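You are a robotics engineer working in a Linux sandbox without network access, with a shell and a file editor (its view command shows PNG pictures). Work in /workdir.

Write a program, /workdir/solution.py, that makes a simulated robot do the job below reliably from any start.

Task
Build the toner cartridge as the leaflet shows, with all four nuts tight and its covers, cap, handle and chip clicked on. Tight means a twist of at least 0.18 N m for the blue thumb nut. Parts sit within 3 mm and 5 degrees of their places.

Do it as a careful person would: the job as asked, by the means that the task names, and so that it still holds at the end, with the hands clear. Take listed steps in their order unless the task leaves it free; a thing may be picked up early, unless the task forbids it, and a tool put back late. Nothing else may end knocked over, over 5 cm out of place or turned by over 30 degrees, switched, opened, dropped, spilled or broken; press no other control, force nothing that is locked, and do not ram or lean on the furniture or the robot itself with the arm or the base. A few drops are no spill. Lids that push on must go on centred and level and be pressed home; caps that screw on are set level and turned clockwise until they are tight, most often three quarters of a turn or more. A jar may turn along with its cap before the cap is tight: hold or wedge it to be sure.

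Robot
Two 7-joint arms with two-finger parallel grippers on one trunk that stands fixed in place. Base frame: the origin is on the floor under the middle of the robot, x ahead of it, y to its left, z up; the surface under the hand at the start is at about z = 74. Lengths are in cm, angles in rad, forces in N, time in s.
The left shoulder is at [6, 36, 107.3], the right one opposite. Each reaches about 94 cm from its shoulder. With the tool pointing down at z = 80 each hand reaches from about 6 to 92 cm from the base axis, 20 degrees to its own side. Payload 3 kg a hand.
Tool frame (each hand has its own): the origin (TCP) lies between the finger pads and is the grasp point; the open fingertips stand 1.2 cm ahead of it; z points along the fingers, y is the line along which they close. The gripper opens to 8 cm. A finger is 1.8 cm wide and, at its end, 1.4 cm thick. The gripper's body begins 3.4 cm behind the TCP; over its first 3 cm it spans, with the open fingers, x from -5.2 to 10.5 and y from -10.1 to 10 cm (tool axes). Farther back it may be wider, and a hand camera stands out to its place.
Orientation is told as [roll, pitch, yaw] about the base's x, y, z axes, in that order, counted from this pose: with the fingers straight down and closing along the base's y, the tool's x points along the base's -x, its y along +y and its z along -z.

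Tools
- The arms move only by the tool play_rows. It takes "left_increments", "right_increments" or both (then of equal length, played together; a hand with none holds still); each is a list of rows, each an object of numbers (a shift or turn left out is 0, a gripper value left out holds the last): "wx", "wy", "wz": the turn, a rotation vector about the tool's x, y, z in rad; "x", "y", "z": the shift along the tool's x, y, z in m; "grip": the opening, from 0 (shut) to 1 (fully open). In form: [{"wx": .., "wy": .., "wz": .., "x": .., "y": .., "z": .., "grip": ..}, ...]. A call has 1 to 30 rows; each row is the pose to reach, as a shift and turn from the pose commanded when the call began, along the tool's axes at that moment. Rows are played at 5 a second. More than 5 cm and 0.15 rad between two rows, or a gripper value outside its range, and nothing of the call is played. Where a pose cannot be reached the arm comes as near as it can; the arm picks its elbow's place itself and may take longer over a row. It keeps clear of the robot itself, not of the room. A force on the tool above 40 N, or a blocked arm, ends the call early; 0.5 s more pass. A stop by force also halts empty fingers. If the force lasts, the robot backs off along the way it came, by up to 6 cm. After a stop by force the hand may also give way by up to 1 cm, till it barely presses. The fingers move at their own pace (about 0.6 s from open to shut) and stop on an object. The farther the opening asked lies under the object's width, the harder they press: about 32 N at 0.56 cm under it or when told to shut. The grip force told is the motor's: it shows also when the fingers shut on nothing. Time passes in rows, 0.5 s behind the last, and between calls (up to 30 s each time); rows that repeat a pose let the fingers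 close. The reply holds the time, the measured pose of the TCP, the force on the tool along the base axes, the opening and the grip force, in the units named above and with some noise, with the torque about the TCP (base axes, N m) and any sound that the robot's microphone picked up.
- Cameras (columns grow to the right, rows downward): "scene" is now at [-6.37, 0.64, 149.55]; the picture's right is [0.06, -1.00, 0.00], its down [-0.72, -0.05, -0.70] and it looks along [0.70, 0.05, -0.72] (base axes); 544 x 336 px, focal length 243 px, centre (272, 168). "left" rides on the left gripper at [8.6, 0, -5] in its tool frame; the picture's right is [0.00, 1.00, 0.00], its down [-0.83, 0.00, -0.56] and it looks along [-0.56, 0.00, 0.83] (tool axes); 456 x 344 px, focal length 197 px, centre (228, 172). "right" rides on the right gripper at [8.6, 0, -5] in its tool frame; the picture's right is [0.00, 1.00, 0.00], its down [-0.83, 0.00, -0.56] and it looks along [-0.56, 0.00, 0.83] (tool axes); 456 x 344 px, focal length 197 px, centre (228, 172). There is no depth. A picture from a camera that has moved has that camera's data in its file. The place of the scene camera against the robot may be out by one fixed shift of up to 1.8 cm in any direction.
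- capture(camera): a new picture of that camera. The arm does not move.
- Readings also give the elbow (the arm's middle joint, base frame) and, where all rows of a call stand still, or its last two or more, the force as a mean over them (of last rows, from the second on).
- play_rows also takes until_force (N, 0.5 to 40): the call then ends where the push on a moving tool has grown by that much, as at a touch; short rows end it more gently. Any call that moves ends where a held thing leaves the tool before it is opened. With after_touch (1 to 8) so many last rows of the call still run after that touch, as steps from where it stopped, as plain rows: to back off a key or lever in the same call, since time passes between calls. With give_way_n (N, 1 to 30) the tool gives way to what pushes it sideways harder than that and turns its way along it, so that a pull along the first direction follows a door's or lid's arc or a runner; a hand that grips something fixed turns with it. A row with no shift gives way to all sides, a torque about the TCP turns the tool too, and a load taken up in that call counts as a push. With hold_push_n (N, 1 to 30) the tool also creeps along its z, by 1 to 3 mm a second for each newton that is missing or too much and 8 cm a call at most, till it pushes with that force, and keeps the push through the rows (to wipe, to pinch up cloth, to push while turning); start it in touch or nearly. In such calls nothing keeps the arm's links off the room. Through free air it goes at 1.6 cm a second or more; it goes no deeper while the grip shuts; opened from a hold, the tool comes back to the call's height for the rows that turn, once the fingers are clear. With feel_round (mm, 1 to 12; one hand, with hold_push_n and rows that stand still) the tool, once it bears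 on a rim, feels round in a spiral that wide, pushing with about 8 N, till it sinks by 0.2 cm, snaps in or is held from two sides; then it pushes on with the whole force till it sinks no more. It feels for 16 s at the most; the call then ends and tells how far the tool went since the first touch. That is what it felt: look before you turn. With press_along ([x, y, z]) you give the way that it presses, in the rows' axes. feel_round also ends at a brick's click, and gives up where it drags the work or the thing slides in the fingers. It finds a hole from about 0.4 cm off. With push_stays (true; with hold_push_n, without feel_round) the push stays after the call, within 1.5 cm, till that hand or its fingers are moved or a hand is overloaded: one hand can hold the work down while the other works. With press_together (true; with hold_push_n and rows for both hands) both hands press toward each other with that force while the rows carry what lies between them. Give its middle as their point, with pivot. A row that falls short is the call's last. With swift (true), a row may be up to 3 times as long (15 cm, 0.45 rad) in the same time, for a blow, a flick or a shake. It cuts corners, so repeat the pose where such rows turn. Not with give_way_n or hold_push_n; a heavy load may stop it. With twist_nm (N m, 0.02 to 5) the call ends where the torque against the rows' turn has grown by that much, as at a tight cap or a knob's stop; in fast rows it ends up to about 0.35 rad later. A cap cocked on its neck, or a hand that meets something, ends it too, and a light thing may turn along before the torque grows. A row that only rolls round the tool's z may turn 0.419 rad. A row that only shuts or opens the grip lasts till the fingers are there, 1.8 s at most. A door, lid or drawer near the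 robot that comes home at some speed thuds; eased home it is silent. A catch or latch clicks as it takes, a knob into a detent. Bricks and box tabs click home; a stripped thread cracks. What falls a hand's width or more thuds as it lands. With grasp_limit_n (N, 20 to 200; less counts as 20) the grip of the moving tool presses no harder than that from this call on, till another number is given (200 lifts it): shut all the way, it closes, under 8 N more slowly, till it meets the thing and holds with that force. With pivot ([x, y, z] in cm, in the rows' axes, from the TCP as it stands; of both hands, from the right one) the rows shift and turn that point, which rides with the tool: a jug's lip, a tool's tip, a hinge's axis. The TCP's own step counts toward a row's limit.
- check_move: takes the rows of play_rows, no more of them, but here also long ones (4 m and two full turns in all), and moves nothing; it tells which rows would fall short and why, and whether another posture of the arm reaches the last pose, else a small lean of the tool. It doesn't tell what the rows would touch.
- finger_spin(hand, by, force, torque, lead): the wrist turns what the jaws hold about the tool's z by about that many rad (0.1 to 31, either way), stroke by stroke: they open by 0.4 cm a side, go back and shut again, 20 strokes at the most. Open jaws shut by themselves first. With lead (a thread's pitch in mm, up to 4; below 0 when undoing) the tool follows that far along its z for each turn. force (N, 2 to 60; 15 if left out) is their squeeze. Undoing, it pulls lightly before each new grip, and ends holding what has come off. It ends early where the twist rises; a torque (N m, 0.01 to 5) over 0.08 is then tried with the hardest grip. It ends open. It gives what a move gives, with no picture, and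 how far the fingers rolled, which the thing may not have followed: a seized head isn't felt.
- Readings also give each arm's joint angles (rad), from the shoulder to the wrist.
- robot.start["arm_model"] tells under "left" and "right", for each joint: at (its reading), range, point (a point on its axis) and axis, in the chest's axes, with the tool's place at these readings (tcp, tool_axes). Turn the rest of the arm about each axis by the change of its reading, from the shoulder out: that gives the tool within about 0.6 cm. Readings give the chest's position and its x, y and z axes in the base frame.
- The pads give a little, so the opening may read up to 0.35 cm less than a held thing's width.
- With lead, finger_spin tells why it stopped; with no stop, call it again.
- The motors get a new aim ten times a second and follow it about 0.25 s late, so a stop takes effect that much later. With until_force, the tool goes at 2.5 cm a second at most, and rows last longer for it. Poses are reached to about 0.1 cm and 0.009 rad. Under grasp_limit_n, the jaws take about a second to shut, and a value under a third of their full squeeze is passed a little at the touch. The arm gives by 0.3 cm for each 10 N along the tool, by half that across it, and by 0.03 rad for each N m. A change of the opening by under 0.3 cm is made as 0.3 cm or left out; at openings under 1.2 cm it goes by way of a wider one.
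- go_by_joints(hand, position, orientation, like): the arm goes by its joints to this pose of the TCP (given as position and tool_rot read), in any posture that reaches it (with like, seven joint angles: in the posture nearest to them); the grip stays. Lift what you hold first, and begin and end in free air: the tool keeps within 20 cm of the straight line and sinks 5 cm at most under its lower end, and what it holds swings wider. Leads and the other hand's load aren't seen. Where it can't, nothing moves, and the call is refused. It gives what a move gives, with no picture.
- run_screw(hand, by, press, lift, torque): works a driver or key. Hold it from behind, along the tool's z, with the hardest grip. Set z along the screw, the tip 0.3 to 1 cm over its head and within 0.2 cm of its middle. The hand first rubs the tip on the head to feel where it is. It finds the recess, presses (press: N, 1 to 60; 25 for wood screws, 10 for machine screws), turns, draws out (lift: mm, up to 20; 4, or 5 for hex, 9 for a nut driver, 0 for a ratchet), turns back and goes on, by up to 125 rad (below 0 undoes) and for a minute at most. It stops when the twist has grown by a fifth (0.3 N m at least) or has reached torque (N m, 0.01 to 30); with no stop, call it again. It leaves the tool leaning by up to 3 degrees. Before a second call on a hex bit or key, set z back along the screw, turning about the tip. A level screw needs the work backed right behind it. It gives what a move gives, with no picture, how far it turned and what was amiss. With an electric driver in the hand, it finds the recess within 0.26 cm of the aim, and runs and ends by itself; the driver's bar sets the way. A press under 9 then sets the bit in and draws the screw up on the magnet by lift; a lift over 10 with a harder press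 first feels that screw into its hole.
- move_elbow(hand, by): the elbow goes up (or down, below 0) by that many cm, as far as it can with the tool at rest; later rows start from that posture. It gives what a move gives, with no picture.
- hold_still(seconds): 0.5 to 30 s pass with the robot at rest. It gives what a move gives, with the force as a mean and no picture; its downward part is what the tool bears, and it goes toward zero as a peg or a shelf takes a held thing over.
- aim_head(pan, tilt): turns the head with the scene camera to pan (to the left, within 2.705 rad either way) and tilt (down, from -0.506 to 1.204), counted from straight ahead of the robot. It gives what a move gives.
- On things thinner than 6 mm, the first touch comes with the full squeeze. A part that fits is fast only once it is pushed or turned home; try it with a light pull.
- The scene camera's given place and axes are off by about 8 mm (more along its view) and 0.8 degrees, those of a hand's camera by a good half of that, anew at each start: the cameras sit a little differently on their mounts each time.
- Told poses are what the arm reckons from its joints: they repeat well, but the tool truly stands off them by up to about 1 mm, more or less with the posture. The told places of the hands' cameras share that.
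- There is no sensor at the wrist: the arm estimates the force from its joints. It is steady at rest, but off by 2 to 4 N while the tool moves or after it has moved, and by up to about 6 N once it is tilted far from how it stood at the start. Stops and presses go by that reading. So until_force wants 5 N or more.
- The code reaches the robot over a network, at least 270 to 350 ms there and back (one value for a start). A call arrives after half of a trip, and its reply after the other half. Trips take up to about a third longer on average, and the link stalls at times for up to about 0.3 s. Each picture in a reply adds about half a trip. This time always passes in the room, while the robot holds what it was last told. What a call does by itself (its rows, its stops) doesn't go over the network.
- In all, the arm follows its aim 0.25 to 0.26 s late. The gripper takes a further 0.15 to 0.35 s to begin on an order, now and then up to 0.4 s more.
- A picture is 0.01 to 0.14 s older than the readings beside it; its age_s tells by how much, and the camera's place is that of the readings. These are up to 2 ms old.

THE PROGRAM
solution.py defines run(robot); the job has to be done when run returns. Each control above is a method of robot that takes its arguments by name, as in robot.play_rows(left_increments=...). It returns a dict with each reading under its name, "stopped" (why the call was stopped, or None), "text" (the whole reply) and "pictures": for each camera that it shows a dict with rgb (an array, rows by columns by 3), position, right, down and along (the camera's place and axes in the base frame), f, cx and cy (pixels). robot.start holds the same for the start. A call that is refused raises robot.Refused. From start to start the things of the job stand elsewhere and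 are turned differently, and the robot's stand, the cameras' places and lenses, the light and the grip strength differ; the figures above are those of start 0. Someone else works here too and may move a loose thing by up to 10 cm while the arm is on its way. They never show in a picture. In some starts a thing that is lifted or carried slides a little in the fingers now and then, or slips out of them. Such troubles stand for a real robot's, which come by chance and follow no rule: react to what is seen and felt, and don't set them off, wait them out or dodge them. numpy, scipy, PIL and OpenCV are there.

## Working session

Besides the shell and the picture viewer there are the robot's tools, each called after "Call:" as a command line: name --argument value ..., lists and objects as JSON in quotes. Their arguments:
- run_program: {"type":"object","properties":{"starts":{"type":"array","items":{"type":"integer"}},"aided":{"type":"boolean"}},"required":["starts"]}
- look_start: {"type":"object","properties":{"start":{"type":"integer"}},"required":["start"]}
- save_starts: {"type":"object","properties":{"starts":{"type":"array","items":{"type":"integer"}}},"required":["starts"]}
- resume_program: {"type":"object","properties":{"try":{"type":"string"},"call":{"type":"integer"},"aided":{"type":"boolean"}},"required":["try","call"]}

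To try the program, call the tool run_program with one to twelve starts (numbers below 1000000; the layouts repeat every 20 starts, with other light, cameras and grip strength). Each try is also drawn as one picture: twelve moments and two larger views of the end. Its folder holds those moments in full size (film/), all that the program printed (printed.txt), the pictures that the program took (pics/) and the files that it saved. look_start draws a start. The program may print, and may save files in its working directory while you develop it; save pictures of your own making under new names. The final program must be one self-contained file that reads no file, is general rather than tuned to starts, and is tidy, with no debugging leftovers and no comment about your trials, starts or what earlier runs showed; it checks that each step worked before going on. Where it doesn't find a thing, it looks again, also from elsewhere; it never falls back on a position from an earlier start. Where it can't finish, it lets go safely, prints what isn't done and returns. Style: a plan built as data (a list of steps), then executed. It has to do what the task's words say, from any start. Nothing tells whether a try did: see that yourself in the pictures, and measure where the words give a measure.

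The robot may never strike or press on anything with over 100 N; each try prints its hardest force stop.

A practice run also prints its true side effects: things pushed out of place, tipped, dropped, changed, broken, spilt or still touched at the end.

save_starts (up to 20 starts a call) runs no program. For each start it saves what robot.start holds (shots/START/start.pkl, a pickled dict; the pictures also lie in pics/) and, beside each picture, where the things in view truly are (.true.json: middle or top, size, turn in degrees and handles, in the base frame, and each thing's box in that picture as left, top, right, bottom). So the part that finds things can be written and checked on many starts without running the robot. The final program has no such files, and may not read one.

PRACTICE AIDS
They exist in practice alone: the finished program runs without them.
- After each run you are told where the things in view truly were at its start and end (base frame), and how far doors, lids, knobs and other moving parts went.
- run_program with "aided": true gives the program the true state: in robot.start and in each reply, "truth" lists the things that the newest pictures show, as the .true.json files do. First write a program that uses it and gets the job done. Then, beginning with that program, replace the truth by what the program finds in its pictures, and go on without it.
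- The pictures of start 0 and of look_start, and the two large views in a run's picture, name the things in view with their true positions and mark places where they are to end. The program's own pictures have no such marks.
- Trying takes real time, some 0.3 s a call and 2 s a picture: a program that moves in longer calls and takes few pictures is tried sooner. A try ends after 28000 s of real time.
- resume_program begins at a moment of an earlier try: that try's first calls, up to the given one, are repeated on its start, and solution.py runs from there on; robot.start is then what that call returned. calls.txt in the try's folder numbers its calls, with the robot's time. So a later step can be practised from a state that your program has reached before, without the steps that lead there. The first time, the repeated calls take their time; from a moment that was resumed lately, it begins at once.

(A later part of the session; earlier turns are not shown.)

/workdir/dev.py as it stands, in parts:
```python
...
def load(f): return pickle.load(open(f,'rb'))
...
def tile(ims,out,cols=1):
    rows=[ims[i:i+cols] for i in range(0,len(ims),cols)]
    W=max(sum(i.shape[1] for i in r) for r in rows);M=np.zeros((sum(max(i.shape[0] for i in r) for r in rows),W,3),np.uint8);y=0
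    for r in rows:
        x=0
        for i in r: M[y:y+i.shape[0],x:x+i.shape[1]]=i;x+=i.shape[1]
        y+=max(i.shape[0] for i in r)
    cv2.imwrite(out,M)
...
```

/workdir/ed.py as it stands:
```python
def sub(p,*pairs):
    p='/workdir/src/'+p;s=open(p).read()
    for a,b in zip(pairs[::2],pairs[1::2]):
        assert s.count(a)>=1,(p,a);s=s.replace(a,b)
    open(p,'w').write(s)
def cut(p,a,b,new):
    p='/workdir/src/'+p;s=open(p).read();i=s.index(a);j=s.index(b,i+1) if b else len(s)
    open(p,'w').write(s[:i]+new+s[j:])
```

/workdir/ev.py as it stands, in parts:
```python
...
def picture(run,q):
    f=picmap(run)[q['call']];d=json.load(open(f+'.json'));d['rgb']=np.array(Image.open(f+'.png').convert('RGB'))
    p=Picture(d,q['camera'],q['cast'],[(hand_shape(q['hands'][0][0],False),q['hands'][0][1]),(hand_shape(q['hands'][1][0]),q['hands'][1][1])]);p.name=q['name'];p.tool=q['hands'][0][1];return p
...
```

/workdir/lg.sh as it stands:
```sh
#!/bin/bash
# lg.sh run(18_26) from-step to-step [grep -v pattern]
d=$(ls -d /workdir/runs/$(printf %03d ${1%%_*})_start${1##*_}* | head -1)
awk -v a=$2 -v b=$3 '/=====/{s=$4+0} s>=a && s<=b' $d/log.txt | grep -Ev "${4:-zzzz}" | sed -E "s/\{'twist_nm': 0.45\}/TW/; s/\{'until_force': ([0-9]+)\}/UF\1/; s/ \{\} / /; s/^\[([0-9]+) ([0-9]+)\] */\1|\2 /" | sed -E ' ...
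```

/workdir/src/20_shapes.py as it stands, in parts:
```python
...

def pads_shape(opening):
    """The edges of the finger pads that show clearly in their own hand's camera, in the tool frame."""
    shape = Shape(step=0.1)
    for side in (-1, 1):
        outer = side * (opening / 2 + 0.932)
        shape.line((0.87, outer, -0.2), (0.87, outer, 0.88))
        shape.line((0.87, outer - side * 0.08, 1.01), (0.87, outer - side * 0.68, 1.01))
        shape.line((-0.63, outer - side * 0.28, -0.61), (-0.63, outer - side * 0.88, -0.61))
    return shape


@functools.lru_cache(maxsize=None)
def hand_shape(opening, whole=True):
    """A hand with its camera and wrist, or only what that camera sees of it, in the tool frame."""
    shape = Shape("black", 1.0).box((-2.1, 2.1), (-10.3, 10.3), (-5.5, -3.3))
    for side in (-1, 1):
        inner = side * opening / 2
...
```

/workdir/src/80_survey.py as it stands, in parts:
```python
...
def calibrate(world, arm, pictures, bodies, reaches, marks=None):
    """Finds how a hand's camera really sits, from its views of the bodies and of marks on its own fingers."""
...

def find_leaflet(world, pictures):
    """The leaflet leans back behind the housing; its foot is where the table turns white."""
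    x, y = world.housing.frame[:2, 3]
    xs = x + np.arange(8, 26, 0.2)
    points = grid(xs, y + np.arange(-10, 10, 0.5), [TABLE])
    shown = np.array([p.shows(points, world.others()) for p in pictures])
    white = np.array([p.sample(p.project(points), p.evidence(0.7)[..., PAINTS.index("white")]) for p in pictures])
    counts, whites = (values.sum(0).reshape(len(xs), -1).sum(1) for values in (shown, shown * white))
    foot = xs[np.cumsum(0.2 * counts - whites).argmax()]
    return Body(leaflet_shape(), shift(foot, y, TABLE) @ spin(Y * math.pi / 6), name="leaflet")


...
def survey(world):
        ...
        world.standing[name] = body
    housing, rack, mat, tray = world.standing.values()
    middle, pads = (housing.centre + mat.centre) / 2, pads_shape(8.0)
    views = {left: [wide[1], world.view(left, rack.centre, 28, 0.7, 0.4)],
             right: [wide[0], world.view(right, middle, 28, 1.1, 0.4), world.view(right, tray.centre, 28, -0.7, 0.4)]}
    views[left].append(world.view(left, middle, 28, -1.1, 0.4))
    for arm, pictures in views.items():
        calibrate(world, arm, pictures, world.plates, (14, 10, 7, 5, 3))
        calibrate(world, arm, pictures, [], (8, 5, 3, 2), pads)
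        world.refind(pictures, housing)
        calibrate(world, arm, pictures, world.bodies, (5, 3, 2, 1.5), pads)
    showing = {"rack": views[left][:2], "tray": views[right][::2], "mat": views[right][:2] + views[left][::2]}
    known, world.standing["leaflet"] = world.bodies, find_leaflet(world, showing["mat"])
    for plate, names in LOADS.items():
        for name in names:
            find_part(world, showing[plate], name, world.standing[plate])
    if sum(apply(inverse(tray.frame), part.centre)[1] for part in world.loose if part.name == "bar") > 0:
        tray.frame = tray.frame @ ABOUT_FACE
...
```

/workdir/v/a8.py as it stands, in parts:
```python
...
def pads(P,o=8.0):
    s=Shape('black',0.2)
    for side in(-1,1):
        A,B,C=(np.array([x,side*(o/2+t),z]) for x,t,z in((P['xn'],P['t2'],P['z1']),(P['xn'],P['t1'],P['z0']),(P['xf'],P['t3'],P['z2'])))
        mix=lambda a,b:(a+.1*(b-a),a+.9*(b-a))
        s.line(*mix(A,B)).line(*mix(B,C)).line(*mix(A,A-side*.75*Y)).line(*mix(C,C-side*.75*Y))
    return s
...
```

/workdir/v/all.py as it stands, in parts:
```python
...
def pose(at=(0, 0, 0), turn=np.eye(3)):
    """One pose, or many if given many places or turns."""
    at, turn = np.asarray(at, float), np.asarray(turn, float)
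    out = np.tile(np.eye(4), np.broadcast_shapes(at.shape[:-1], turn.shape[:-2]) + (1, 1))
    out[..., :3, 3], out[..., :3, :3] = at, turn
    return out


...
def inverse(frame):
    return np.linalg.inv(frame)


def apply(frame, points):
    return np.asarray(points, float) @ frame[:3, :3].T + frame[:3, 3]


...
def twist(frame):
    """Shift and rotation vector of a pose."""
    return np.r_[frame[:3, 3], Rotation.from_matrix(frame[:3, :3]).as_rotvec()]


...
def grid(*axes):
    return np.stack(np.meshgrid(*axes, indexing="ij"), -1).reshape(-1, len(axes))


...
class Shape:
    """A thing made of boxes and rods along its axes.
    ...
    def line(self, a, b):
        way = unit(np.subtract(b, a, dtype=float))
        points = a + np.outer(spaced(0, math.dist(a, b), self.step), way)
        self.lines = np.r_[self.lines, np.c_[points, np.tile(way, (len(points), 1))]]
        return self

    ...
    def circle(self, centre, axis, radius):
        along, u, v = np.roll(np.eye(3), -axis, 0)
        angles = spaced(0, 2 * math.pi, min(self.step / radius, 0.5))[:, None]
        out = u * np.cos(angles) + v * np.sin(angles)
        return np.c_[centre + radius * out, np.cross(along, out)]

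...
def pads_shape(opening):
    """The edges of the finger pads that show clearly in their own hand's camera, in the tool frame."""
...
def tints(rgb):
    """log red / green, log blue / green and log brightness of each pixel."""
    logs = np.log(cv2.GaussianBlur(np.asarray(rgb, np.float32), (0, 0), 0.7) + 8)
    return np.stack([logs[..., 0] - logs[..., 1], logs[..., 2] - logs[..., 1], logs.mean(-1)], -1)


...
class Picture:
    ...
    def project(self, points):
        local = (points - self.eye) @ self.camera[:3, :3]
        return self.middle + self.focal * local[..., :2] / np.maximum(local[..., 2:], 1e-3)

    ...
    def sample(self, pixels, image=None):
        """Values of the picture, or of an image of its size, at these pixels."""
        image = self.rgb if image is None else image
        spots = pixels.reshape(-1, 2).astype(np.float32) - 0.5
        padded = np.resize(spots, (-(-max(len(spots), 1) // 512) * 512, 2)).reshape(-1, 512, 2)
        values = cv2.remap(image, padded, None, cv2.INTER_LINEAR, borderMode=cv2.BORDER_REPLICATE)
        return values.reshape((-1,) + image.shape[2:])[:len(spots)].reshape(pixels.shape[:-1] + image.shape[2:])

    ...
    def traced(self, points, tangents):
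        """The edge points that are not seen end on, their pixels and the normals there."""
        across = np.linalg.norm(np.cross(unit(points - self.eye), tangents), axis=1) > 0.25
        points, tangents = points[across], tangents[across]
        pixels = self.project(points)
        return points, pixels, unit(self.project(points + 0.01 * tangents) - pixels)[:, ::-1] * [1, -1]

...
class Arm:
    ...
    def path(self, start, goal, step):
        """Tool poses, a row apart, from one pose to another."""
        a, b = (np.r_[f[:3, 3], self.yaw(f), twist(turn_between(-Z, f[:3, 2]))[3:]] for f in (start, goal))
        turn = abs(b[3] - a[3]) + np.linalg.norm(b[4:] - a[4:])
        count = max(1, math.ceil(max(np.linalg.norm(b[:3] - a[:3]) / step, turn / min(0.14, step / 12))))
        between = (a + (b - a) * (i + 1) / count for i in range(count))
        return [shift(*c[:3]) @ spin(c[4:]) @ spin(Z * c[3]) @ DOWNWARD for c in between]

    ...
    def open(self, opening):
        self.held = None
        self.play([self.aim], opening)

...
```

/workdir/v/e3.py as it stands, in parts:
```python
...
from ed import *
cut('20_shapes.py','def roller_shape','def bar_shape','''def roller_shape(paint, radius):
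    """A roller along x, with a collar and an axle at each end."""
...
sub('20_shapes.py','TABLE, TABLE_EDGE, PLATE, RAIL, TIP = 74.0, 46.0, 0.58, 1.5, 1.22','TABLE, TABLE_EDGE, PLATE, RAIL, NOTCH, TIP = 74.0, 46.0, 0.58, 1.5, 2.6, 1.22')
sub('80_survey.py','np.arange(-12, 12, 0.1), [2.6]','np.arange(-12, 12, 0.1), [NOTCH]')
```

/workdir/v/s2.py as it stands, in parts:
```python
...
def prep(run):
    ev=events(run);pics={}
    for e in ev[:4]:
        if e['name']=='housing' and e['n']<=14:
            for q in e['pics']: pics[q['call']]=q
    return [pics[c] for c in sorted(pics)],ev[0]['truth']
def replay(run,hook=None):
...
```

View /workdir/v/e.png

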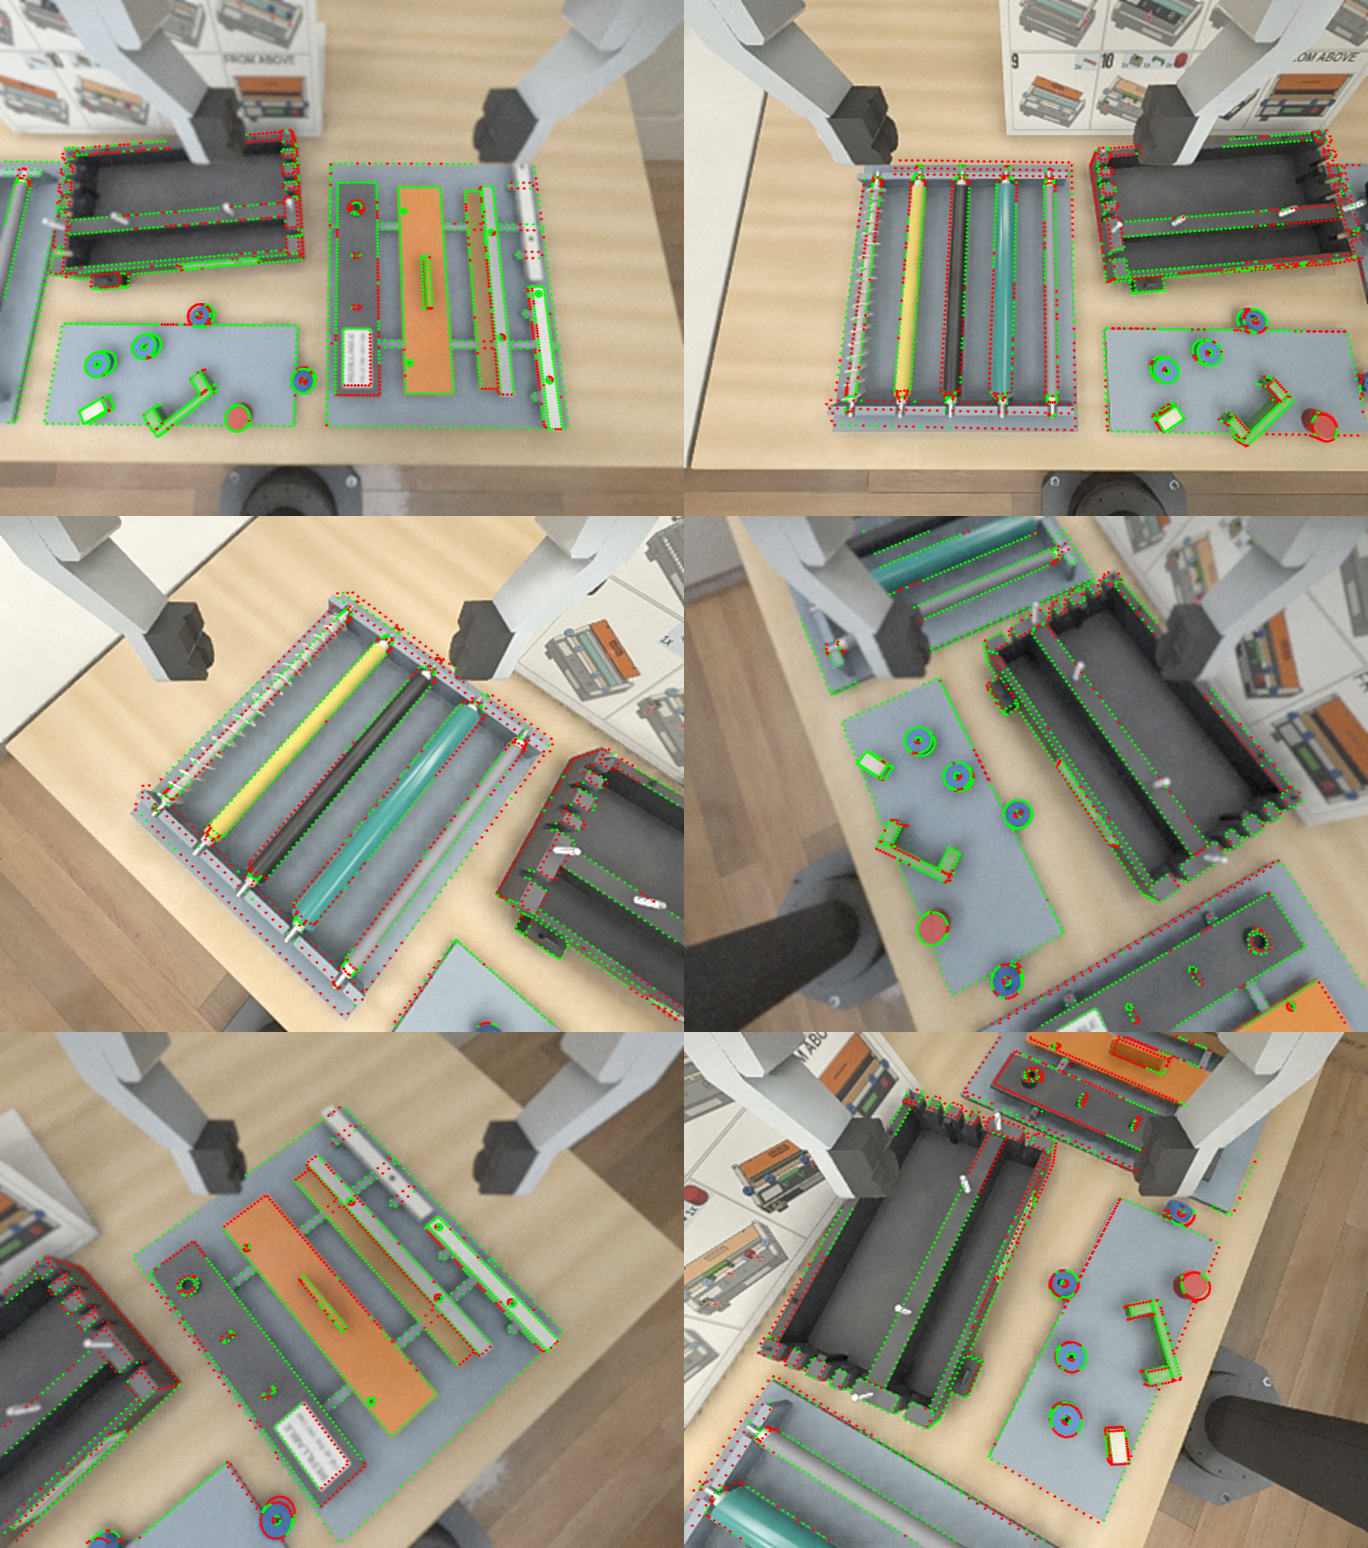

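```bash
cd /workdir && export OMP_NUM_THREADS=1 OPENBLAS_NUM_THREADS=1; cat > v/s3.py <<'E'
import sys;sys.path.insert(0,'/workdir');sys.path.insert(0,'/workdir/v')
from s2 import *
import pickle
out={}
for run in sys.argv[2:]:
    rec=[]
    def hook(w,arm,ps,bodies,marks):
        d=twist(inverse(arm.told)@arm.mount);rec.append((arm.name,d,[(b.name,b.frame.copy(),b.match) for b in bodies],[p.camera.copy() for p in ps]))
    w,ps,truth=replay(run,hook)
    print(run,'f',[round(p.focal,1) for p in ps[:2]],'op',[q['hands'][0][0] for q in prep(run)[0]])
    for a in('left','right'):
        r=[x for x in rec if x[0]==a];print('  ',a,*[x[1][:3].round(2) for x in r],'z',np.round([b[1][2,3]-74 for b in r[2][2]],2),flush=True)
    out[run]=rec
pickle.dump(out,open(sys.argv[1],'wb'))
E
(python3 v/s3.py v/sa.pkl 30_66 30_62 30_64 30_65 > v/sa.txt 2>&1 &  python3 v/s3.py v/sb.pkl 30_67 30_73 30_76 30_79 > v/sb.txt 2>&1; wait); cat v/sa.txt v/sb.txt
```

```text
30_66 f [196.6, 196.6] op [8.0, 8.0, 8.0, 8.0, 8.0, 8.0]
   left [-0.16  0.18  0.39] [-0.15  0.3   0.8 ] [-0.18  0.31  0.76] [-0.18  0.33  0.76] z [-0.42 -0.37 -0.38 -0.38]
   right [ 0.28 -0.07 -0.24] [0.24 0.13 0.28] [0.29 0.18 0.22] [0.38 0.14 0.11] z [-0.47 -0.33 -0.4  -0.37]
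30_62 f [196.6, 196.6] op [8.0, 8.0, 8.0, 8.0, 8.0, 8.0]
   left [-0.43 -0.04 -0.14] [-0.36 -0.04 -0.06] [-0.33 -0.05 -0.06] [-0.34 -0.06 -0.07] z [-0.08 -0.09 -0.13 -0.03]
   right [ 0.28  0.58 -0.09] [ 0.42  0.61 -0.04] [ 0.39  0.61 -0.04] [ 0.41  0.61 -0.05] z [-0.06 -0.01 -0.08 -0.06]
30_64 f [196.6, 196.6] op [8.0, 8.0, 8.0, 8.0, 8.0, 8.0]
   left [-0.24  0.01  0.02] [-0.28 -0.02  0.09] [-0.26 -0.03  0.09] [-0.26 -0.02  0.09] z [-0.09 -0.08 -0.13 -0.03]
   right [ 0.04  0.12 -0.94] [ 0.06  0.09 -0.86] [ 0.05  0.08 -0.86] [ 0.05  0.08 -0.86] z [-0.09 -0.04 -0.1  -0.09]
30_65 f [196.6, 196.6] op [8.0, 8.0, 8.0, 8.0, 8.0, 8.0]
   left [ 0.11 -0.37 -0.15] [-0.12 -0.37 -0.11] [-0.11 -0.39 -0.1 ] [-0.11 -0.39 -0.1 ] z [-0.08 -0.02 -0.14  0.02]
   right [ 0.   -0.18 -0.43] [-0.05 -0.13 -0.35] [-0.04 -0.12 -0.36] [-0.04 -0.11 -0.36] z [-0.1  -0.01 -0.02 -0.08]
30_67 f [196.6, 196.6] op [8.0, 8.0, 8.0, 8.0, 8.0, 8.0]
   left [0.15 0.38 0.21] [-0.1   0.36  0.31] [-0.08  0.34  0.32] [-0.09  0.34  0.32] z [-0.12 -0.1  -0.14 -0.1 ]
   right [ 0.31 -0.04 -0.79] [ 0.33 -0.08 -0.69] [ 0.26 -0.1  -0.68] [ 0.28 -0.08 -0.68] z [-0.13 -0.02 -0.04 -0.12]
30_73 f [196.6, 196.6] op [8.0, 8.0, 8.0, 8.0, 8.0, 8.0]
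   left [ 0.35  0.19 -0.79] [ 0.3   0.13 -0.76] [ 0.31  0.1  -0.74] [ 0.31  0.1  -0.74] z [-0.05 -0.05 -0.11 -0.01]
   right [-0.06 -0.24 -0.67] [ 0.06 -0.16 -0.59] [ 0.04 -0.15 -0.6 ] [ 0.06 -0.15 -0.61] z [-0.08 -0.09  0.06 -0.07]
30_76 f [196.6, 196.6] op [8.0, 8.0, 8.0, 8.0, 8.0, 8.0]
   left [-0.09  0.66  0.19] [-0.08  0.59  0.27] [-0.1   0.56  0.28] [-0.1   0.57  0.28] z [-0.14 -0.11 -0.14 -0.02]
   right [ 0.18  0.04 -0.67] [ 0.28  0.08 -0.6 ] [ 0.26  0.08 -0.61] [ 0.27  0.09 -0.61] z [-0.08 -0.06 -0.03 -0.05]
30_79 f [196.6, 196.6] op [8.0, 8.0, 8.0, 8.0, 8.0, 8.0]
   left [-0.25 -0.14  0.22] [-0.38 -0.08  0.25] [-0.36 -0.08  0.24] [-0.37 -0.08  0.24] z [-0.05 -0.04 -0.06  0.04]
   right [ 0.03  0.01 -1.11] [-0.04 -0.1  -1.05] [-0.07 -0.13 -1.04] [-0.06 -0.12 -1.05] z [-0.11 -0.08 -0.01 -0.08]
```

```bash
cd /workdir && export OMP_NUM_THREADS=1 OPENBLAS_NUM_THREADS=1; cat > v/s4.py <<'E'
import sys;sys.path.insert(0,'/workdir');sys.path.insert(0,'/workdir/v')
from s2 import *
R={**load('v/sa.pkl'),**load('v/sb.pkl')};ims=[];pads=pads_shape(8.0)
for run in ('30_66','30_62'):
    qs,_=prep(run)
    for a in('left','right'):
        r=[x for x in R[run] if x[0]==a];q=[q for q in qs if q['name']==a][1];p=picture(run,q)
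        s=4;im=cv2.resize((255*(p.rgb/255)**.6).astype(np.uint8)[:,:,::-1],None,fx=s,fy=s,interpolation=cv2.INTER_CUBIC)
        for k,c in((0,(0,0,255)),(1,(0,255,0))):
            p.camera=r[k][3][1];px=p.project(apply(p.tool,pads.lines[:,:3]))
            for u in px: cv2.circle(im,(int((u[0]*s-.5)*16),int((u[1]*s-.5)*16)),16,c,-1,cv2.LINE_AA,4)
        n=len(px)//2
        for part in(px[:n],px[n:]):
            m=(part.mean(0)*s).astype(int);ims.append(np.ascontiguousarray(im[m[1]-150:m[1]+150,m[0]-150:m[0]+150][::-1,::-1]))
tile(ims,'v/e.png',4)
E
python3 v/s4.py; cat runs/030_start66/pics/007_left.json; echo; cat runs/030_start62/pics/007_left.json
```

```text
{"position": [60.13, 31.26, 103.17], "right": [-0.6421, 0.7667, 0.0011], "down": [0.7519, 0.6295, 0.196], "along": [0.1495, 0.1268, -0.9806], "f": 196.6, "cx": 228.0, "cy": 172.0, "age_s": 0.024}
{"position": [59.97, 42.62, 102.86], "right": [-0.6419, 0.7668, 0.0023], "down": [0.752, 0.6289, 0.1969], "along": [0.1496, 0.1282, -0.9804], "f": 196.6, "cx": 228.0, "cy": 172.0, "age_s": 0.126}
```

View /workdir/v/e.png

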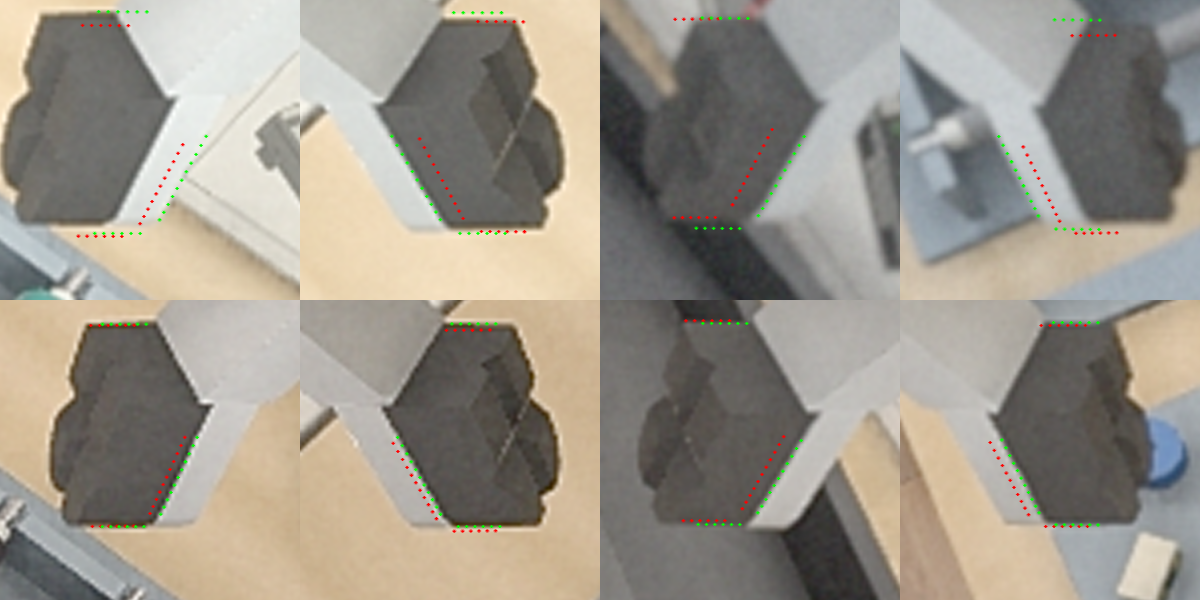

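```bash
cd /workdir && export OMP_NUM_THREADS=1 OPENBLAS_NUM_THREADS=1; cat > v/e11.py <<'E'
from ed import *
cut('20_shapes.py','def pads_shape','@functools.lru_cache','''def pads_shape(opening):
    """The edges of the finger pads that show clearly in their own hand's camera, in the tool frame.

    They all run the same way round their pad.
    """
    shape = Shape(step=0.1)
    for side in (-1, 1):
        outer = side * (opening / 2 + 0.932)
        for ends in ([(0.87, outer, -0.2), (0.87, outer, 0.88)],
                     [(0.87, outer - side * 0.08, 1.01), (0.87, outer - side * 0.68, 1.01)],
                     [(-0.63, outer - side * 0.88, -0.61), (-0.63, outer - side * 0.28, -0.61)]):
            shape.line(*ends[::side])
    return shape


''')
sub('80_survey.py','''def find_leaflet(''','''def find_pads(arm, pictures, pads):
    """Shifts a hand's camera to where the pads' edges have dark on their inner side and light on the other."""
    picture, tool = pictures[0], pictures[0].hands[0][1]
    light = np.max([tints(each.rgb)[..., 2] for each in pictures], axis=0)
    points, _, normals = picture.traced(apply(tool, pads.lines[:, :3]), pads.lines[:, 3:] @ tool[:3, :3].T)
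    offsets = grid(*[np.arange(-0.8, 0.81, 0.04)] * 2, np.arange(-0.4, 0.41, 0.1))
    pixels = picture.project(points - (offsets @ picture.camera[:3, :3].T)[:, None])
    contrast = picture.sample(pixels + 1.5 * normals, light) - picture.sample(pixels - 1.5 * normals, light)
    correction = pose(offsets[np.minimum(contrast, 0.8).sum(1).argmax()])
    arm.mount = arm.mount @ correction
    for picture in pictures:
        picture.camera = picture.camera @ correction


def find_leaflet(''','''        calibrate(world, arm, pictures, [], (8, 5, 3, 2), pads)
''','''        find_pads(arm, pictures, pads)
        calibrate(world, arm, pictures, [], (3, 2, 2), pads)
''')
E
PYTHONPATH=. python3 v/e11.py; cat > v/s5.py <<'E'
import sys;sys.path.insert(0,'/workdir');sys.path.insert(0,'/workdir/v')
from s2 import *
R={**load('v/sa.pkl'),**load('v/sb.pkl')};pads=pads_shape(8.0)
qs,_=prep('30_62');q=qs[1];p=picture('30_62',q);tool=p.tool
pts,px,n=p.traced(apply(tool, pads.lines[:, :3]), pads.lines[:, 3:] @ tool[:3, :3].T)
L=tints(p.rgb)[...,2];print((p.sample(px+1.5*n,L)-p.sample(px-1.5*n,L)).round(1))
E
python3 v/s5.py
```

```text
[-1.1 -1.2 -1.2 -1.2 -1.3 -1.2 -1.2 -1.2 -1.3 -1.2 -1.2  0.8  0.8  0.8  0.8  0.7  0.7 -0.2 -0.  -0.4 -0.7 -0.7 -0.7 -1.1 -1.2 -1.2 -1.2 -1.2 -1.2 -1.1 -1.1 -1.1 -1.2
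 -1.1 -1.  -1.1 -1.  -1.  -1.  -1.  -1.2 -1.3 -1.3 -1.5 -1.5 -1.6]
```

```bash
cd /workdir && export OMP_NUM_THREADS=1 OPENBLAS_NUM_THREADS=1; python3 - <<'E'
from ed import *
sub('80_survey.py','contrast = picture.sample(pixels + 1.5 * normals, light) - picture.sample(pixels - 1.5 * normals, light)','contrast = picture.sample(pixels - 1.5 * normals, light) - picture.sample(pixels + 1.5 * normals, light)')
E
sed -i "s/print(run,'f'.*/e=np.array(list(errs(w,truth).values()));print(run,'median err',np.median(e,0).round(2),'max',np.abs(e).max(0),[round(b.match,2) for b in w.bodies[:4]],len(w.loose))/" v/s3.py
(python3 v/s3.py v/sa.pkl 30_66 30_62 30_64 30_65 28_48 28_50 28_52 28_54 26_40 26_41 > v/sa.txt 2>&1 &  python3 v/s3.py v/sb.pkl 30_67 30_73 30_76 30_79 28_58 28_61 28_71 28_77 26_45 26_51 > v/sb.txt 2>&1; wait); cat v/sa.txt v/sb.txt
```

```text
30_66 median err [ 0.02  0.06 -0.04] max [0.12 0.34 0.37] [0.75, 0.89, 0.84, 0.87] 17
   left [-0.16  0.18  0.39] [-0.37  0.12  0.43] [-0.38  0.09  0.44] [-0.38  0.09  0.44] z [-0.03 -0.04 -0.15  0.01]
   right [ 0.27 -0.07 -0.24] [ 0.55 -0.08 -0.13] [ 0.53 -0.11 -0.12] [ 0.55 -0.1  -0.13] z [-0.08 -0.02 -0.19 -0.11]
30_62 median err [ 0.02  0.01 -0.03] max [0.1  0.09 0.23] [0.87, 0.96, 0.85, 0.91] 17
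   left [-0.42 -0.04 -0.14] [-0.36 -0.04 -0.06] [-0.33 -0.05 -0.06] [-0.34 -0.06 -0.07] z [-0.08 -0.09 -0.13 -0.03]
   right [ 0.29  0.58 -0.09] [ 0.42  0.61 -0.04] [ 0.39  0.61 -0.04] [ 0.41  0.61 -0.04] z [-0.06 -0.01 -0.08 -0.05]
30_64 median err [-0.05 -0.06 -0.02] max [0.13 0.08 0.17] [0.83, 0.94, 0.82, 0.93] 17
   left [-0.24  0.01  0.01] [-0.28 -0.02  0.09] [-0.26 -0.03  0.09] [-0.26 -0.02  0.09] z [-0.09 -0.08 -0.13 -0.03]
   right [ 0.04  0.12 -0.94] [ 0.06  0.09 -0.86] [ 0.05  0.08 -0.86] [ 0.05  0.08 -0.86] z [-0.09 -0.04 -0.1  -0.09]
30_65 median err [ 0.01  0.05 -0.04] max [1.22 0.48 0.13] [0.87, 0.88, 0.83, 0.94] 17
   left [ 0.11 -0.38 -0.15] [-0.12 -0.37 -0.11] [-0.12 -0.39 -0.1 ] [-0.11 -0.38 -0.1 ] z [-0.08 -0.02 -0.14  0.02]
   right [ 0.   -0.18 -0.43] [-0.05 -0.13 -0.35] [-0.04 -0.12 -0.36] [-0.04 -0.11 -0.36] z [-0.1  -0.01 -0.02 -0.08]
28_48 median err [ 0.    0.03 -0.02] max [1.66 0.18 0.17] [0.87, 0.9, 0.85, 0.95] 17
   left [0.24 0.08 0.51] [0.21 0.06 0.61] [0.22 0.05 0.61] [0.22 0.05 0.6 ] z [-0.13 -0.1  -0.12 -0.08]
   right [ 0.34  0.57 -0.68] [ 0.35  0.56 -0.66] [ 0.33  0.55 -0.66] [ 0.34  0.55 -0.66] z [-0.04 -0.03  0.06 -0.01]
28_50 median err [ 0.04 -0.03 -0.1 ] max [0.09 0.12 0.21] [0.83, 0.93, 0.85, 0.9] 17
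   left [ 0.38 -0.28 -0.69] [ 0.1  -0.26 -0.58] [ 0.14 -0.28 -0.59] [ 0.14 -0.28 -0.6 ] z [-0.08 -0.1  -0.16 -0.06]
   right [ 0.4  -0.02 -0.23] [ 0.54  0.01 -0.11] [ 0.51  0.01 -0.12] [ 0.53  0.01 -0.12] z [-0.12 -0.07 -0.14 -0.09]
28_52 median err [-0.12  0.01 -0.09] max [2.19 0.14 0.28] [0.82, 0.72, 0.85, 0.89] 17
   left [ 0.19  0.59 -0.29] [ 0.2   0.6  -0.17] [ 0.18  0.6  -0.18] [ 0.18  0.6  -0.17] z [-0.13 -0.1  -0.2  -0.07]
   right [-0.04  0.26 -1.21] [-0.03  0.28 -1.12] [-0.03  0.28 -1.13] [-0.01  0.27 -1.13] z [-0.1  -0.12 -0.09 -0.09]
28_54 median err [-0.06  0.07 -0.02] max [0.21 0.26 0.58] [0.85, 0.58, 0.84, 0.85] 17
   left [ 0.6  -0.34  0.46] [ 0.59 -0.25  0.54] [ 0.6  -0.23  0.53] [ 0.6  -0.23  0.51] z [-0.08 -0.07 -0.13 -0.03]
   right [-0.39 -0.18 -0.06] [-0.33 -0.15 -0.  ] [-0.38 -0.15 -0.01] [-0.36 -0.14 -0.01] z [-0.02  0.01 -0.05 -0.07]
26_40 median err [ 0.    0.06 -0.07] max [0.09 0.13 0.18] [0.79, 0.96, 0.77, 0.86] 17
   left [-0.27  0.27 -0.33] [-0.37  0.29 -0.23] [-0.35  0.28 -0.23] [-0.36  0.28 -0.24] z [-0.16 -0.12 -0.12 -0.05]
   right [-0.16 -0.12  0.54] [-0.07  0.01  0.62] [-0.13  0.04  0.61] [-0.1   0.05  0.6 ] z [-0.09 -0.02  0.08 -0.11]
26_41 median err [-0.03  0.03 -0.04] max [0.09 0.09 0.15] [0.88, 0.94, 0.82, 0.91] 17
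   left [-0.06 -0.14 -0.17] [-0.09 -0.02 -0.07] [-0.1   0.02 -0.1 ] [-0.09  0.02 -0.1 ] z [-0.13 -0.1  -0.01 -0.07]
   right [0.1  0.03 0.37] [0.11 0.02 0.46] [0.11 0.03 0.46] [0.1  0.03 0.46] z [-0.07 -0.08 -0.05 -0.09]
30_67 median err [ 0.    0.11 -0.12] max [0.13 0.23 0.55] [0.83, 0.88, 0.83, 0.87] 17
   left [0.15 0.38 0.21] [-0.1   0.37  0.31] [-0.08  0.34  0.32] [-0.09  0.34  0.32] z [-0.12 -0.1  -0.14 -0.1 ]
   right [ 0.32 -0.04 -0.79] [ 0.33 -0.08 -0.69] [ 0.26 -0.1  -0.68] [ 0.28 -0.08 -0.69] z [-0.13 -0.02 -0.04 -0.12]
30_73 median err [ 0.07 -0.06 -0.11] max [0.12 0.14 0.2 ] [0.84, 0.94, 0.86, 0.89] 17
   left [ 0.35  0.19 -0.79] [ 0.3   0.13 -0.76] [ 0.31  0.1  -0.74] [ 0.31  0.1  -0.74] z [-0.05 -0.05 -0.11 -0.01]
   right [-0.07 -0.25 -0.67] [ 0.06 -0.16 -0.59] [ 0.04 -0.15 -0.6 ] [ 0.06 -0.15 -0.61] z [-0.08 -0.09  0.06 -0.07]
30_76 median err [ 0.02  0.01 -0.08] max [0.06 0.11 0.16] [0.88, 0.94, 0.83, 0.91] 17
   left [-0.09  0.67  0.19] [-0.08  0.59  0.27] [-0.1   0.56  0.28] [-0.11  0.57  0.28] z [-0.14 -0.11 -0.14 -0.02]
   right [ 0.19  0.04 -0.67] [ 0.28  0.08 -0.6 ] [ 0.26  0.08 -0.61] [ 0.27  0.09 -0.61] z [-0.08 -0.07 -0.07 -0.05]
30_79 median err [ 0.01 -0.02 -0.04] max [0.24 0.13 0.2 ] [0.84, 0.93, 0.76, 0.93] 17
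   left [-0.25 -0.14  0.22] [-0.38 -0.08  0.25] [-0.36 -0.08  0.24] [-0.37 -0.08  0.24] z [-0.05 -0.04 -0.06  0.04]
   right [ 0.03  0.01 -1.1 ] [-0.04 -0.1  -1.05] [-0.07 -0.13 -1.03] [-0.06 -0.12 -1.05] z [-0.11 -0.08 -0.01 -0.08]
28_58 median err [-0.06  0.06 -0.06] max [0.12 0.11 0.15] [0.77, 0.98, 0.8, 0.9] 17
   left [ 0.32 -0.6  -1.07] [ 0.12 -0.47 -0.98] [ 0.13 -0.44 -1.  ] [ 0.12 -0.44 -1.01] z [-0.15 -0.07 -0.11 -0.04]
   right [ 0.1   0.16 -0.73] [ 0.2   0.18 -0.64] [ 0.2   0.18 -0.64] [ 0.2   0.18 -0.64] z [-0.11 -0.06 -0.03 -0.09]
28_61 median err [ 0.02  0.09 -0.  ] max [0.12 0.2  0.12] [0.85, 0.93, 0.84, 0.86] 17
   left [ 0.42 -0.09  0.43] [ 0.43 -0.06  0.48] [ 0.42 -0.04  0.47] [ 0.42 -0.04  0.47] z [-0.05 -0.06  0.06  0.02]
   right [-0.29 -0.21 -0.14] [-0.32 -0.22 -0.11] [-0.36 -0.22 -0.11] [-0.36 -0.22 -0.11] z [-0.04  0.01 -0.07 -0.03]
28_71 median err [ 0.01  0.02 -0.06] max [0.05 0.12 0.14] [0.88, 0.94, 0.81, 0.9] 17
   left [0.12 0.43 0.02] [0.03 0.45 0.06] [0.05 0.45 0.06] [0.04 0.45 0.05] z [-0.06 -0.04 -0.01 -0.05]
   right [-0.01  0.09  0.74] [-0.05  0.11  0.84] [-0.04  0.12  0.84] [-0.04  0.12  0.84] z [-0.14 -0.02 -0.13 -0.06]
28_77 median err [-0.02  0.03 -0.07] max [0.11 0.1  0.18] [0.86, 0.88, 0.79, 0.86] 17
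   left [0.22 0.18 0.04] [0.07 0.21 0.16] [0.06 0.2  0.16] [0.06 0.2  0.15] z [-0.13 -0.11 -0.22 -0.1 ]
   right [-0.32  0.16  0.97] [-0.11  0.06  1.09] [-0.12  0.04  1.1 ] [-0.12  0.05  1.1 ] z [-0.08 -0.05 -0.25 -0.1 ]
26_45 median err [ 0.01 -0.01 -0.08] max [0.09 0.06 0.56] [0.86, 0.92, 0.88, 0.91] 17
   left [-0.04 -0.01  0.06] [-0.01 -0.07  0.19] [-0.01 -0.09  0.2 ] [-0.01 -0.09  0.19] z [-0.18 -0.16 -0.25 -0.09]
   right [ 0.16  0.21 -0.38] [ 0.32  0.24 -0.26] [ 0.32  0.25 -0.27] [ 0.32  0.25 -0.27] z [-0.12 -0.05 -0.24 -0.1 ]
26_51 median err [-0.01  0.06 -0.04] max [0.06 0.15 0.11] [0.84, 0.95, 0.85, 0.89] 17
   left [ 0.3  -0.53 -0.55] [ 0.12 -0.5  -0.48] [ 0.1  -0.49 -0.48] [ 0.1  -0.49 -0.48] z [-0.1  -0.04  0.02 -0.08]
   right [ 0.41 -0.08  0.35] [ 0.33 -0.    0.45] [0.33 0.   0.44] [0.31 0.01 0.44] z [-0.11 -0.01  0.06 -0.07]
```

```bash
cd /workdir && for s in 62 64 65 67 73 76 79; do echo "== $s"; W=150 ./lg.sh 30_$s 0 22 "xxx" | grep -aE "TROUBLE|False|oversee|search|ease_in|press_home|set_down|feel_round|make_room|REFUSED|=====" | grep -av "route.*seat=False" | awk '/=====/{h=$3" "$4" "$5" "$6" "$7;next}{if(h){print "  # "h;h=""};print substr($0,1,120)}'; done
```

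```text
== 62
  # 7 put on the left
146|285 set_down None 
  # 11 put on nut 1
275|500 . r {HP8,,'feel_round': 4} at [68.83,6.44,80.55] F [-1.1,.4,.6] M [.25,-.24,.07] op 2.5 37.1 STOP r6 it sank and
  # 19 click on the drum
356|659 . l {HP8,,'feel_round': 4} at [77.11,11.27,79.5] F [-2.8,-2.7,8.3] M [.23,.07,.22] op 0.53 37.0   
  # 20 click on the chip
384|710 set_down None 
399|736 set_down None 
== 64
  # 11 put on nut 1
250|445 . r {HP8,,'feel_round': 4} at [69.3,-.35,80.51] F [.7,-.8,-.1] M [-.06,.04,.19] op 2.5 36.8 STOP r6 it sank and 
  # 19 click on the drum
338|620 . r {HP8,,'feel_round': 4} at [76.54,5.36,79.62] F [-.3,-6.1,9.6] M [.41,.19,.38] op 5.92 37.0   
  # 20 click on the chip
365|670 set_down None 
== 65
  # 4 lay in the developer
66|138 go TROUBLE the developer slipped out of the fingers
66|138 travel TROUBLE the developer slipped out of the fingers
66|138 put_on TROUBLE the developer slipped out of the fingers
94|217 set_down None 
94|217 make_room None cpu9.1
111|253 set_down None 
111|253 make_room None cpu2.6
  # 7 put on the left
194|397 set_down None 
  # 12 put on nut 2
344|650 set_down None 
  # 20 click on the chip
452|837 set_down None 
== 67
  # 19 click on the drum
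349|627 . r {HP8,,'feel_round': 4} at [77.19,2.3,79.56] F [-.5,4.1,5.8] M [-.01,.08,-.38] op 5.94 31.1   
  # 20 click on the chip
377|677 set_down None 
  # 21 click on the handle
423|760 set_down None 
== 73
  # 14 put on nut 4
317|530 . l {HP8,,'feel_round': 4} at [70.98,17.86,80.89] F [.6,-.6,.5] M [-.17,.05,.09] op 2.47 38.2 STOP r6 it sank an
  # 19 click on the drum
341|588 . r {HP8,,'feel_round': 4} at [77.07,3.54,79.51] F [2.4,4.5,8.1] M [-.35,.16,-.68] op 5.93 37.8   
  # 20 click on the chip
368|635 set_down None 
== 76
  # 9 click on the hopper
206|388 go TROUBLE the lid slipped out of the fingers
206|388 put_on TROUBLE the lid slipped out of the fingers
210|391 stance right seat=False c0.29 w-1.4 lean[.01] tool[66.92,-1.59,79.74] to[72.18,-1.45,73.92] 
223|412 push False 
224|414 stance right seat=False c0.34 w-1.4 lean[0] tool[66.45,4.3,79.69] to[72.24,-1.5,73.88] 
224|414 stance right seat=False c0.32 w-1.4 lean[0] tool[66.87,-7.69,79.69] to[72.24,-1.5,73.88] 
224|414 press_home None 
  # 13 put on nut 3
314|580 set_down None 
  # 19 click on the drum
373|705 . r {HP8,,'feel_round': 4} at [77.2,-1.62,79.5] F [2.0,-1.8,8.1] M [-.09,-.36,.04] op 5.92 42.7   
  # 22 click on the cap
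465|854 . r {HP8,,'feel_round': 4} at [66.9,-10.62,79.74] F [1.0,1.1,1.6] M [.01,-.22,.2] op 2.46 43.0 STOP r6 it sank a
== 79
  # 6 lay in the drum
125|237 stance right seat=False c1.21 w2.4 lean[0] tool[75.91,-10.99,78.93] to[72.77,.43,73.98] 
133|259 ease_in None 
  # 11 put on nut 1
259|474 . r {HP8,,'feel_round': 4} at [70.39,-5.28,80.45] F [2.9,3.1,1.6] M [-.33,.21,.06] op 2.45 33.9 STOP r6 it sank 
  # 13 put on nut 3
302|546 . r {HP8,,'feel_round': 4} at [70.82,7.06,80.51] F [1.5,.7,2.3] M [-.19,.12,-.02] op 2.51 33.9 STOP r6 it sank a
  # 14 put on nut 4
318|575 take TROUBLE the fingers did not close on the nut
  # 19 click on the drum
362|665 . r {HP8,,'feel_round': 4} at [77.99,1.05,79.53] F [-2.4,2.6,8.8] M [-.65,.1,-.01] op 5.95 34.3   
  # 20 click on the chip
389|716 set_down None 
  # 21 click on the handle
433|792 set_down None 
```

```bash
cd /workdir && W=170 ./lg.sh 30_76 9 9 "xxx" | sed -n '5,60p'; W=170 ./lg.sh 30_76 21 22 "track|hold|refind|route|exam" 
```

```text
199|372 route right seat=True c1.23 w6.4 lean[0,.0] tool[63.41,-23.13,77.62] to[66.93,-1.69,77.17] 
202|378 . r UF8 at [63.43,-23.15,77.64] F [-.3,.2,-.7] M [.07,.02,.08] op 8.0 0.1   
203|380 take op 6.38 f 43.1 
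205|384 hold #69 lid  0.84/0.78 d[0,.02,-.03][-.004,0,-.003] at[66.72,-1.68,81.18] err[.02,.02,-.02] 
205|384 track #70 housing True 0.79/0.43 d[.04,.08,.02][-.001,-.001,.006] at[71.44,-1.45,76.85] err[.03,.05,-.05] 
206|388 . r at [66.91,-1.66,80.13] F [-1.8,.9,.8] M [-.16,-.39,-.25] op 0.45 0.1 STOP r4 the held thing left the tool  
206|388 go TROUBLE the lid slipped out of the fingers
206|388 put_on TROUBLE the lid slipped out of the fingers
210|391 refind #71 housing True 0.65/0.75 d[-.05,-.03,.02][-.005,.003,-.008] at[71.4,-1.46,76.87] slant0.01 err[-.01,.04,-.03] 
210|391 refind #72 lid True 0.78/0.74 d[.05,-.05,2.27][-.005,0,.001] at[66.76,-1.72,78.1] err[-.04,-.02,0] 
210|391 examine True [.12,.16,.01] cpu1.7
210|391 stance right seat=False c0.29 w-1.4 lean[.01] tool[66.92,-1.59,79.74] to[72.18,-1.45,73.92] 
212|396 track #73 housing True 0.85/0.60 d[.05,-.05,-.03][.006,-.003,.001] at[71.45,-1.53,76.83] err[.04,-.03,-.07] 
215|402 . r UF7 at [66.99,-1.72,79.36] F [-.8,.1,-.1] M [-.07,-.34,.26] op 0.0 33.5 STOP r4 force snap 
216|403 . r at [66.99,-1.7,79.36] F [-3.1,-1.3,5.1] M [-.04,-.29,.27] op 0.0 33.2   
217|404 . r at [66.99,-1.7,79.35] F [-5.0,-2.3,9.1] M [-.06,-.26,.28] op 0.0 32.9   
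218|406 . r at [67.0,-1.69,79.35] F [-7.5,-3.6,14.8] M [-.08,-.22,.27] op 0.0 32.8   
219|407 . r at [67.06,-1.66,79.36] F [-8.4,-4.1,18.6] M [-.21,-.08,.27] op 0.0 32.9   
220|408 . r at [67.06,-1.65,79.36] F [-8.4,-5.1,22.2] M [-.24,-.02,.27] op 0.0 33.0   
221|410 . r at [67.06,-1.65,79.36] F [-10.1,-4.6,27.0] M [-.25,0,.27] op 0.0 34.1   
222|411 . r at [67.1,-1.63,79.36] F [-10.9,-5.6,32.9] M [-.29,.26,.21] op 0.0 33.3   
223|412 . r at [67.11,-1.63,79.37] F [-1.2,-.5,.5] M [-.1,-.21,.04] op 0.0 32.4   
223|412 push False 
224|414 stance right seat=False c0.34 w-1.4 lean[0] tool[66.45,4.3,79.69] to[72.24,-1.5,73.88] 
224|414 stance right seat=False c0.32 w-1.4 lean[0] tool[66.87,-7.69,79.69] to[72.24,-1.5,73.88] 
224|414 press_home None 
228|418 refind #74 housing True 0.82/0.76 d[.1,.06,-.01][-.003,-.001,-.001] at[71.54,-1.45,76.82] err[.03,-.05,-.08] 
228|418 refind #75 lid True 0.80/0.72 d[-.06,.15,-.07] at[66.91,-1.66,78.03] err[.01,-.06,-.07] 
228|418 examine True [.05,.17,.01] cpu1.5
416|771 ===== 21 click on the handle (wall 1332 cpu 123)
424|786 . r UF8 at [51.18,-.38,76.75] F [.3,-.1,-.7] M [-.01,.04,-.01] op 7.96 0.1   
425|788 take op 7.15 f 43.1 
436|805 . r UF7 at [66.67,-1.77,80.45] F [.2,-1.3,3.5] M [.06,-.38,.13] op 7.15 43.2   
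436|805 put_on True rel[.03,.06,.29] cpu3.3
437|806 . r at [66.68,-1.77,80.4] F [-.7,-2.1,7.4] M [.04,-.25,.13] op 7.15 42.3   
438|808 . r at [66.67,-1.75,80.34] F [-1.5,-3.1,10.0] M [.03,-.04,.16] op 7.15 43.3   
439|809 . r at [66.67,-1.75,80.33] F [-3.7,-4.7,15.5] M [.04,.02,.16] op 7.15 43.4   
440|810 . r at [66.67,-1.75,80.32] F [-5.3,-5.7,19.5] M [.01,.04,.16] op 7.15 42.8   
441|812 . r at [66.71,-1.77,80.24] F [-5.6,-6.4,23.4] M [.12,.08,.3] op 7.15 43.1  snap 
442|813 . r at [66.74,-1.77,80.23] F [-7.3,-7.4,26.9] M [.1,.08,.29] op 7.15 43.3   
443|814 . r at [66.75,-1.77,80.23] F [.1,-1.1,-.7] M [.24,-.27,.3] op 7.15 43.4   
443|814 push True 
449|822 ===== 22 click on the cap (wall 1452 cpu 130)
455|835 . r UF8 at [53.4,-14.29,76.31] F [-.3,-.8,-.1] M [.16,0,.17] op 3.94 0.1   
456|837 take op 2.46 f 43.4 
463|848 . r UF7 at [67.05,-10.5,80.55] F [-1.0,.4,-.9] M [.02,.09,0] op 2.46 42.8 STOP r4 force  
465|854 put_on True rel[-.06,-.09,.09] cpu1.9
```

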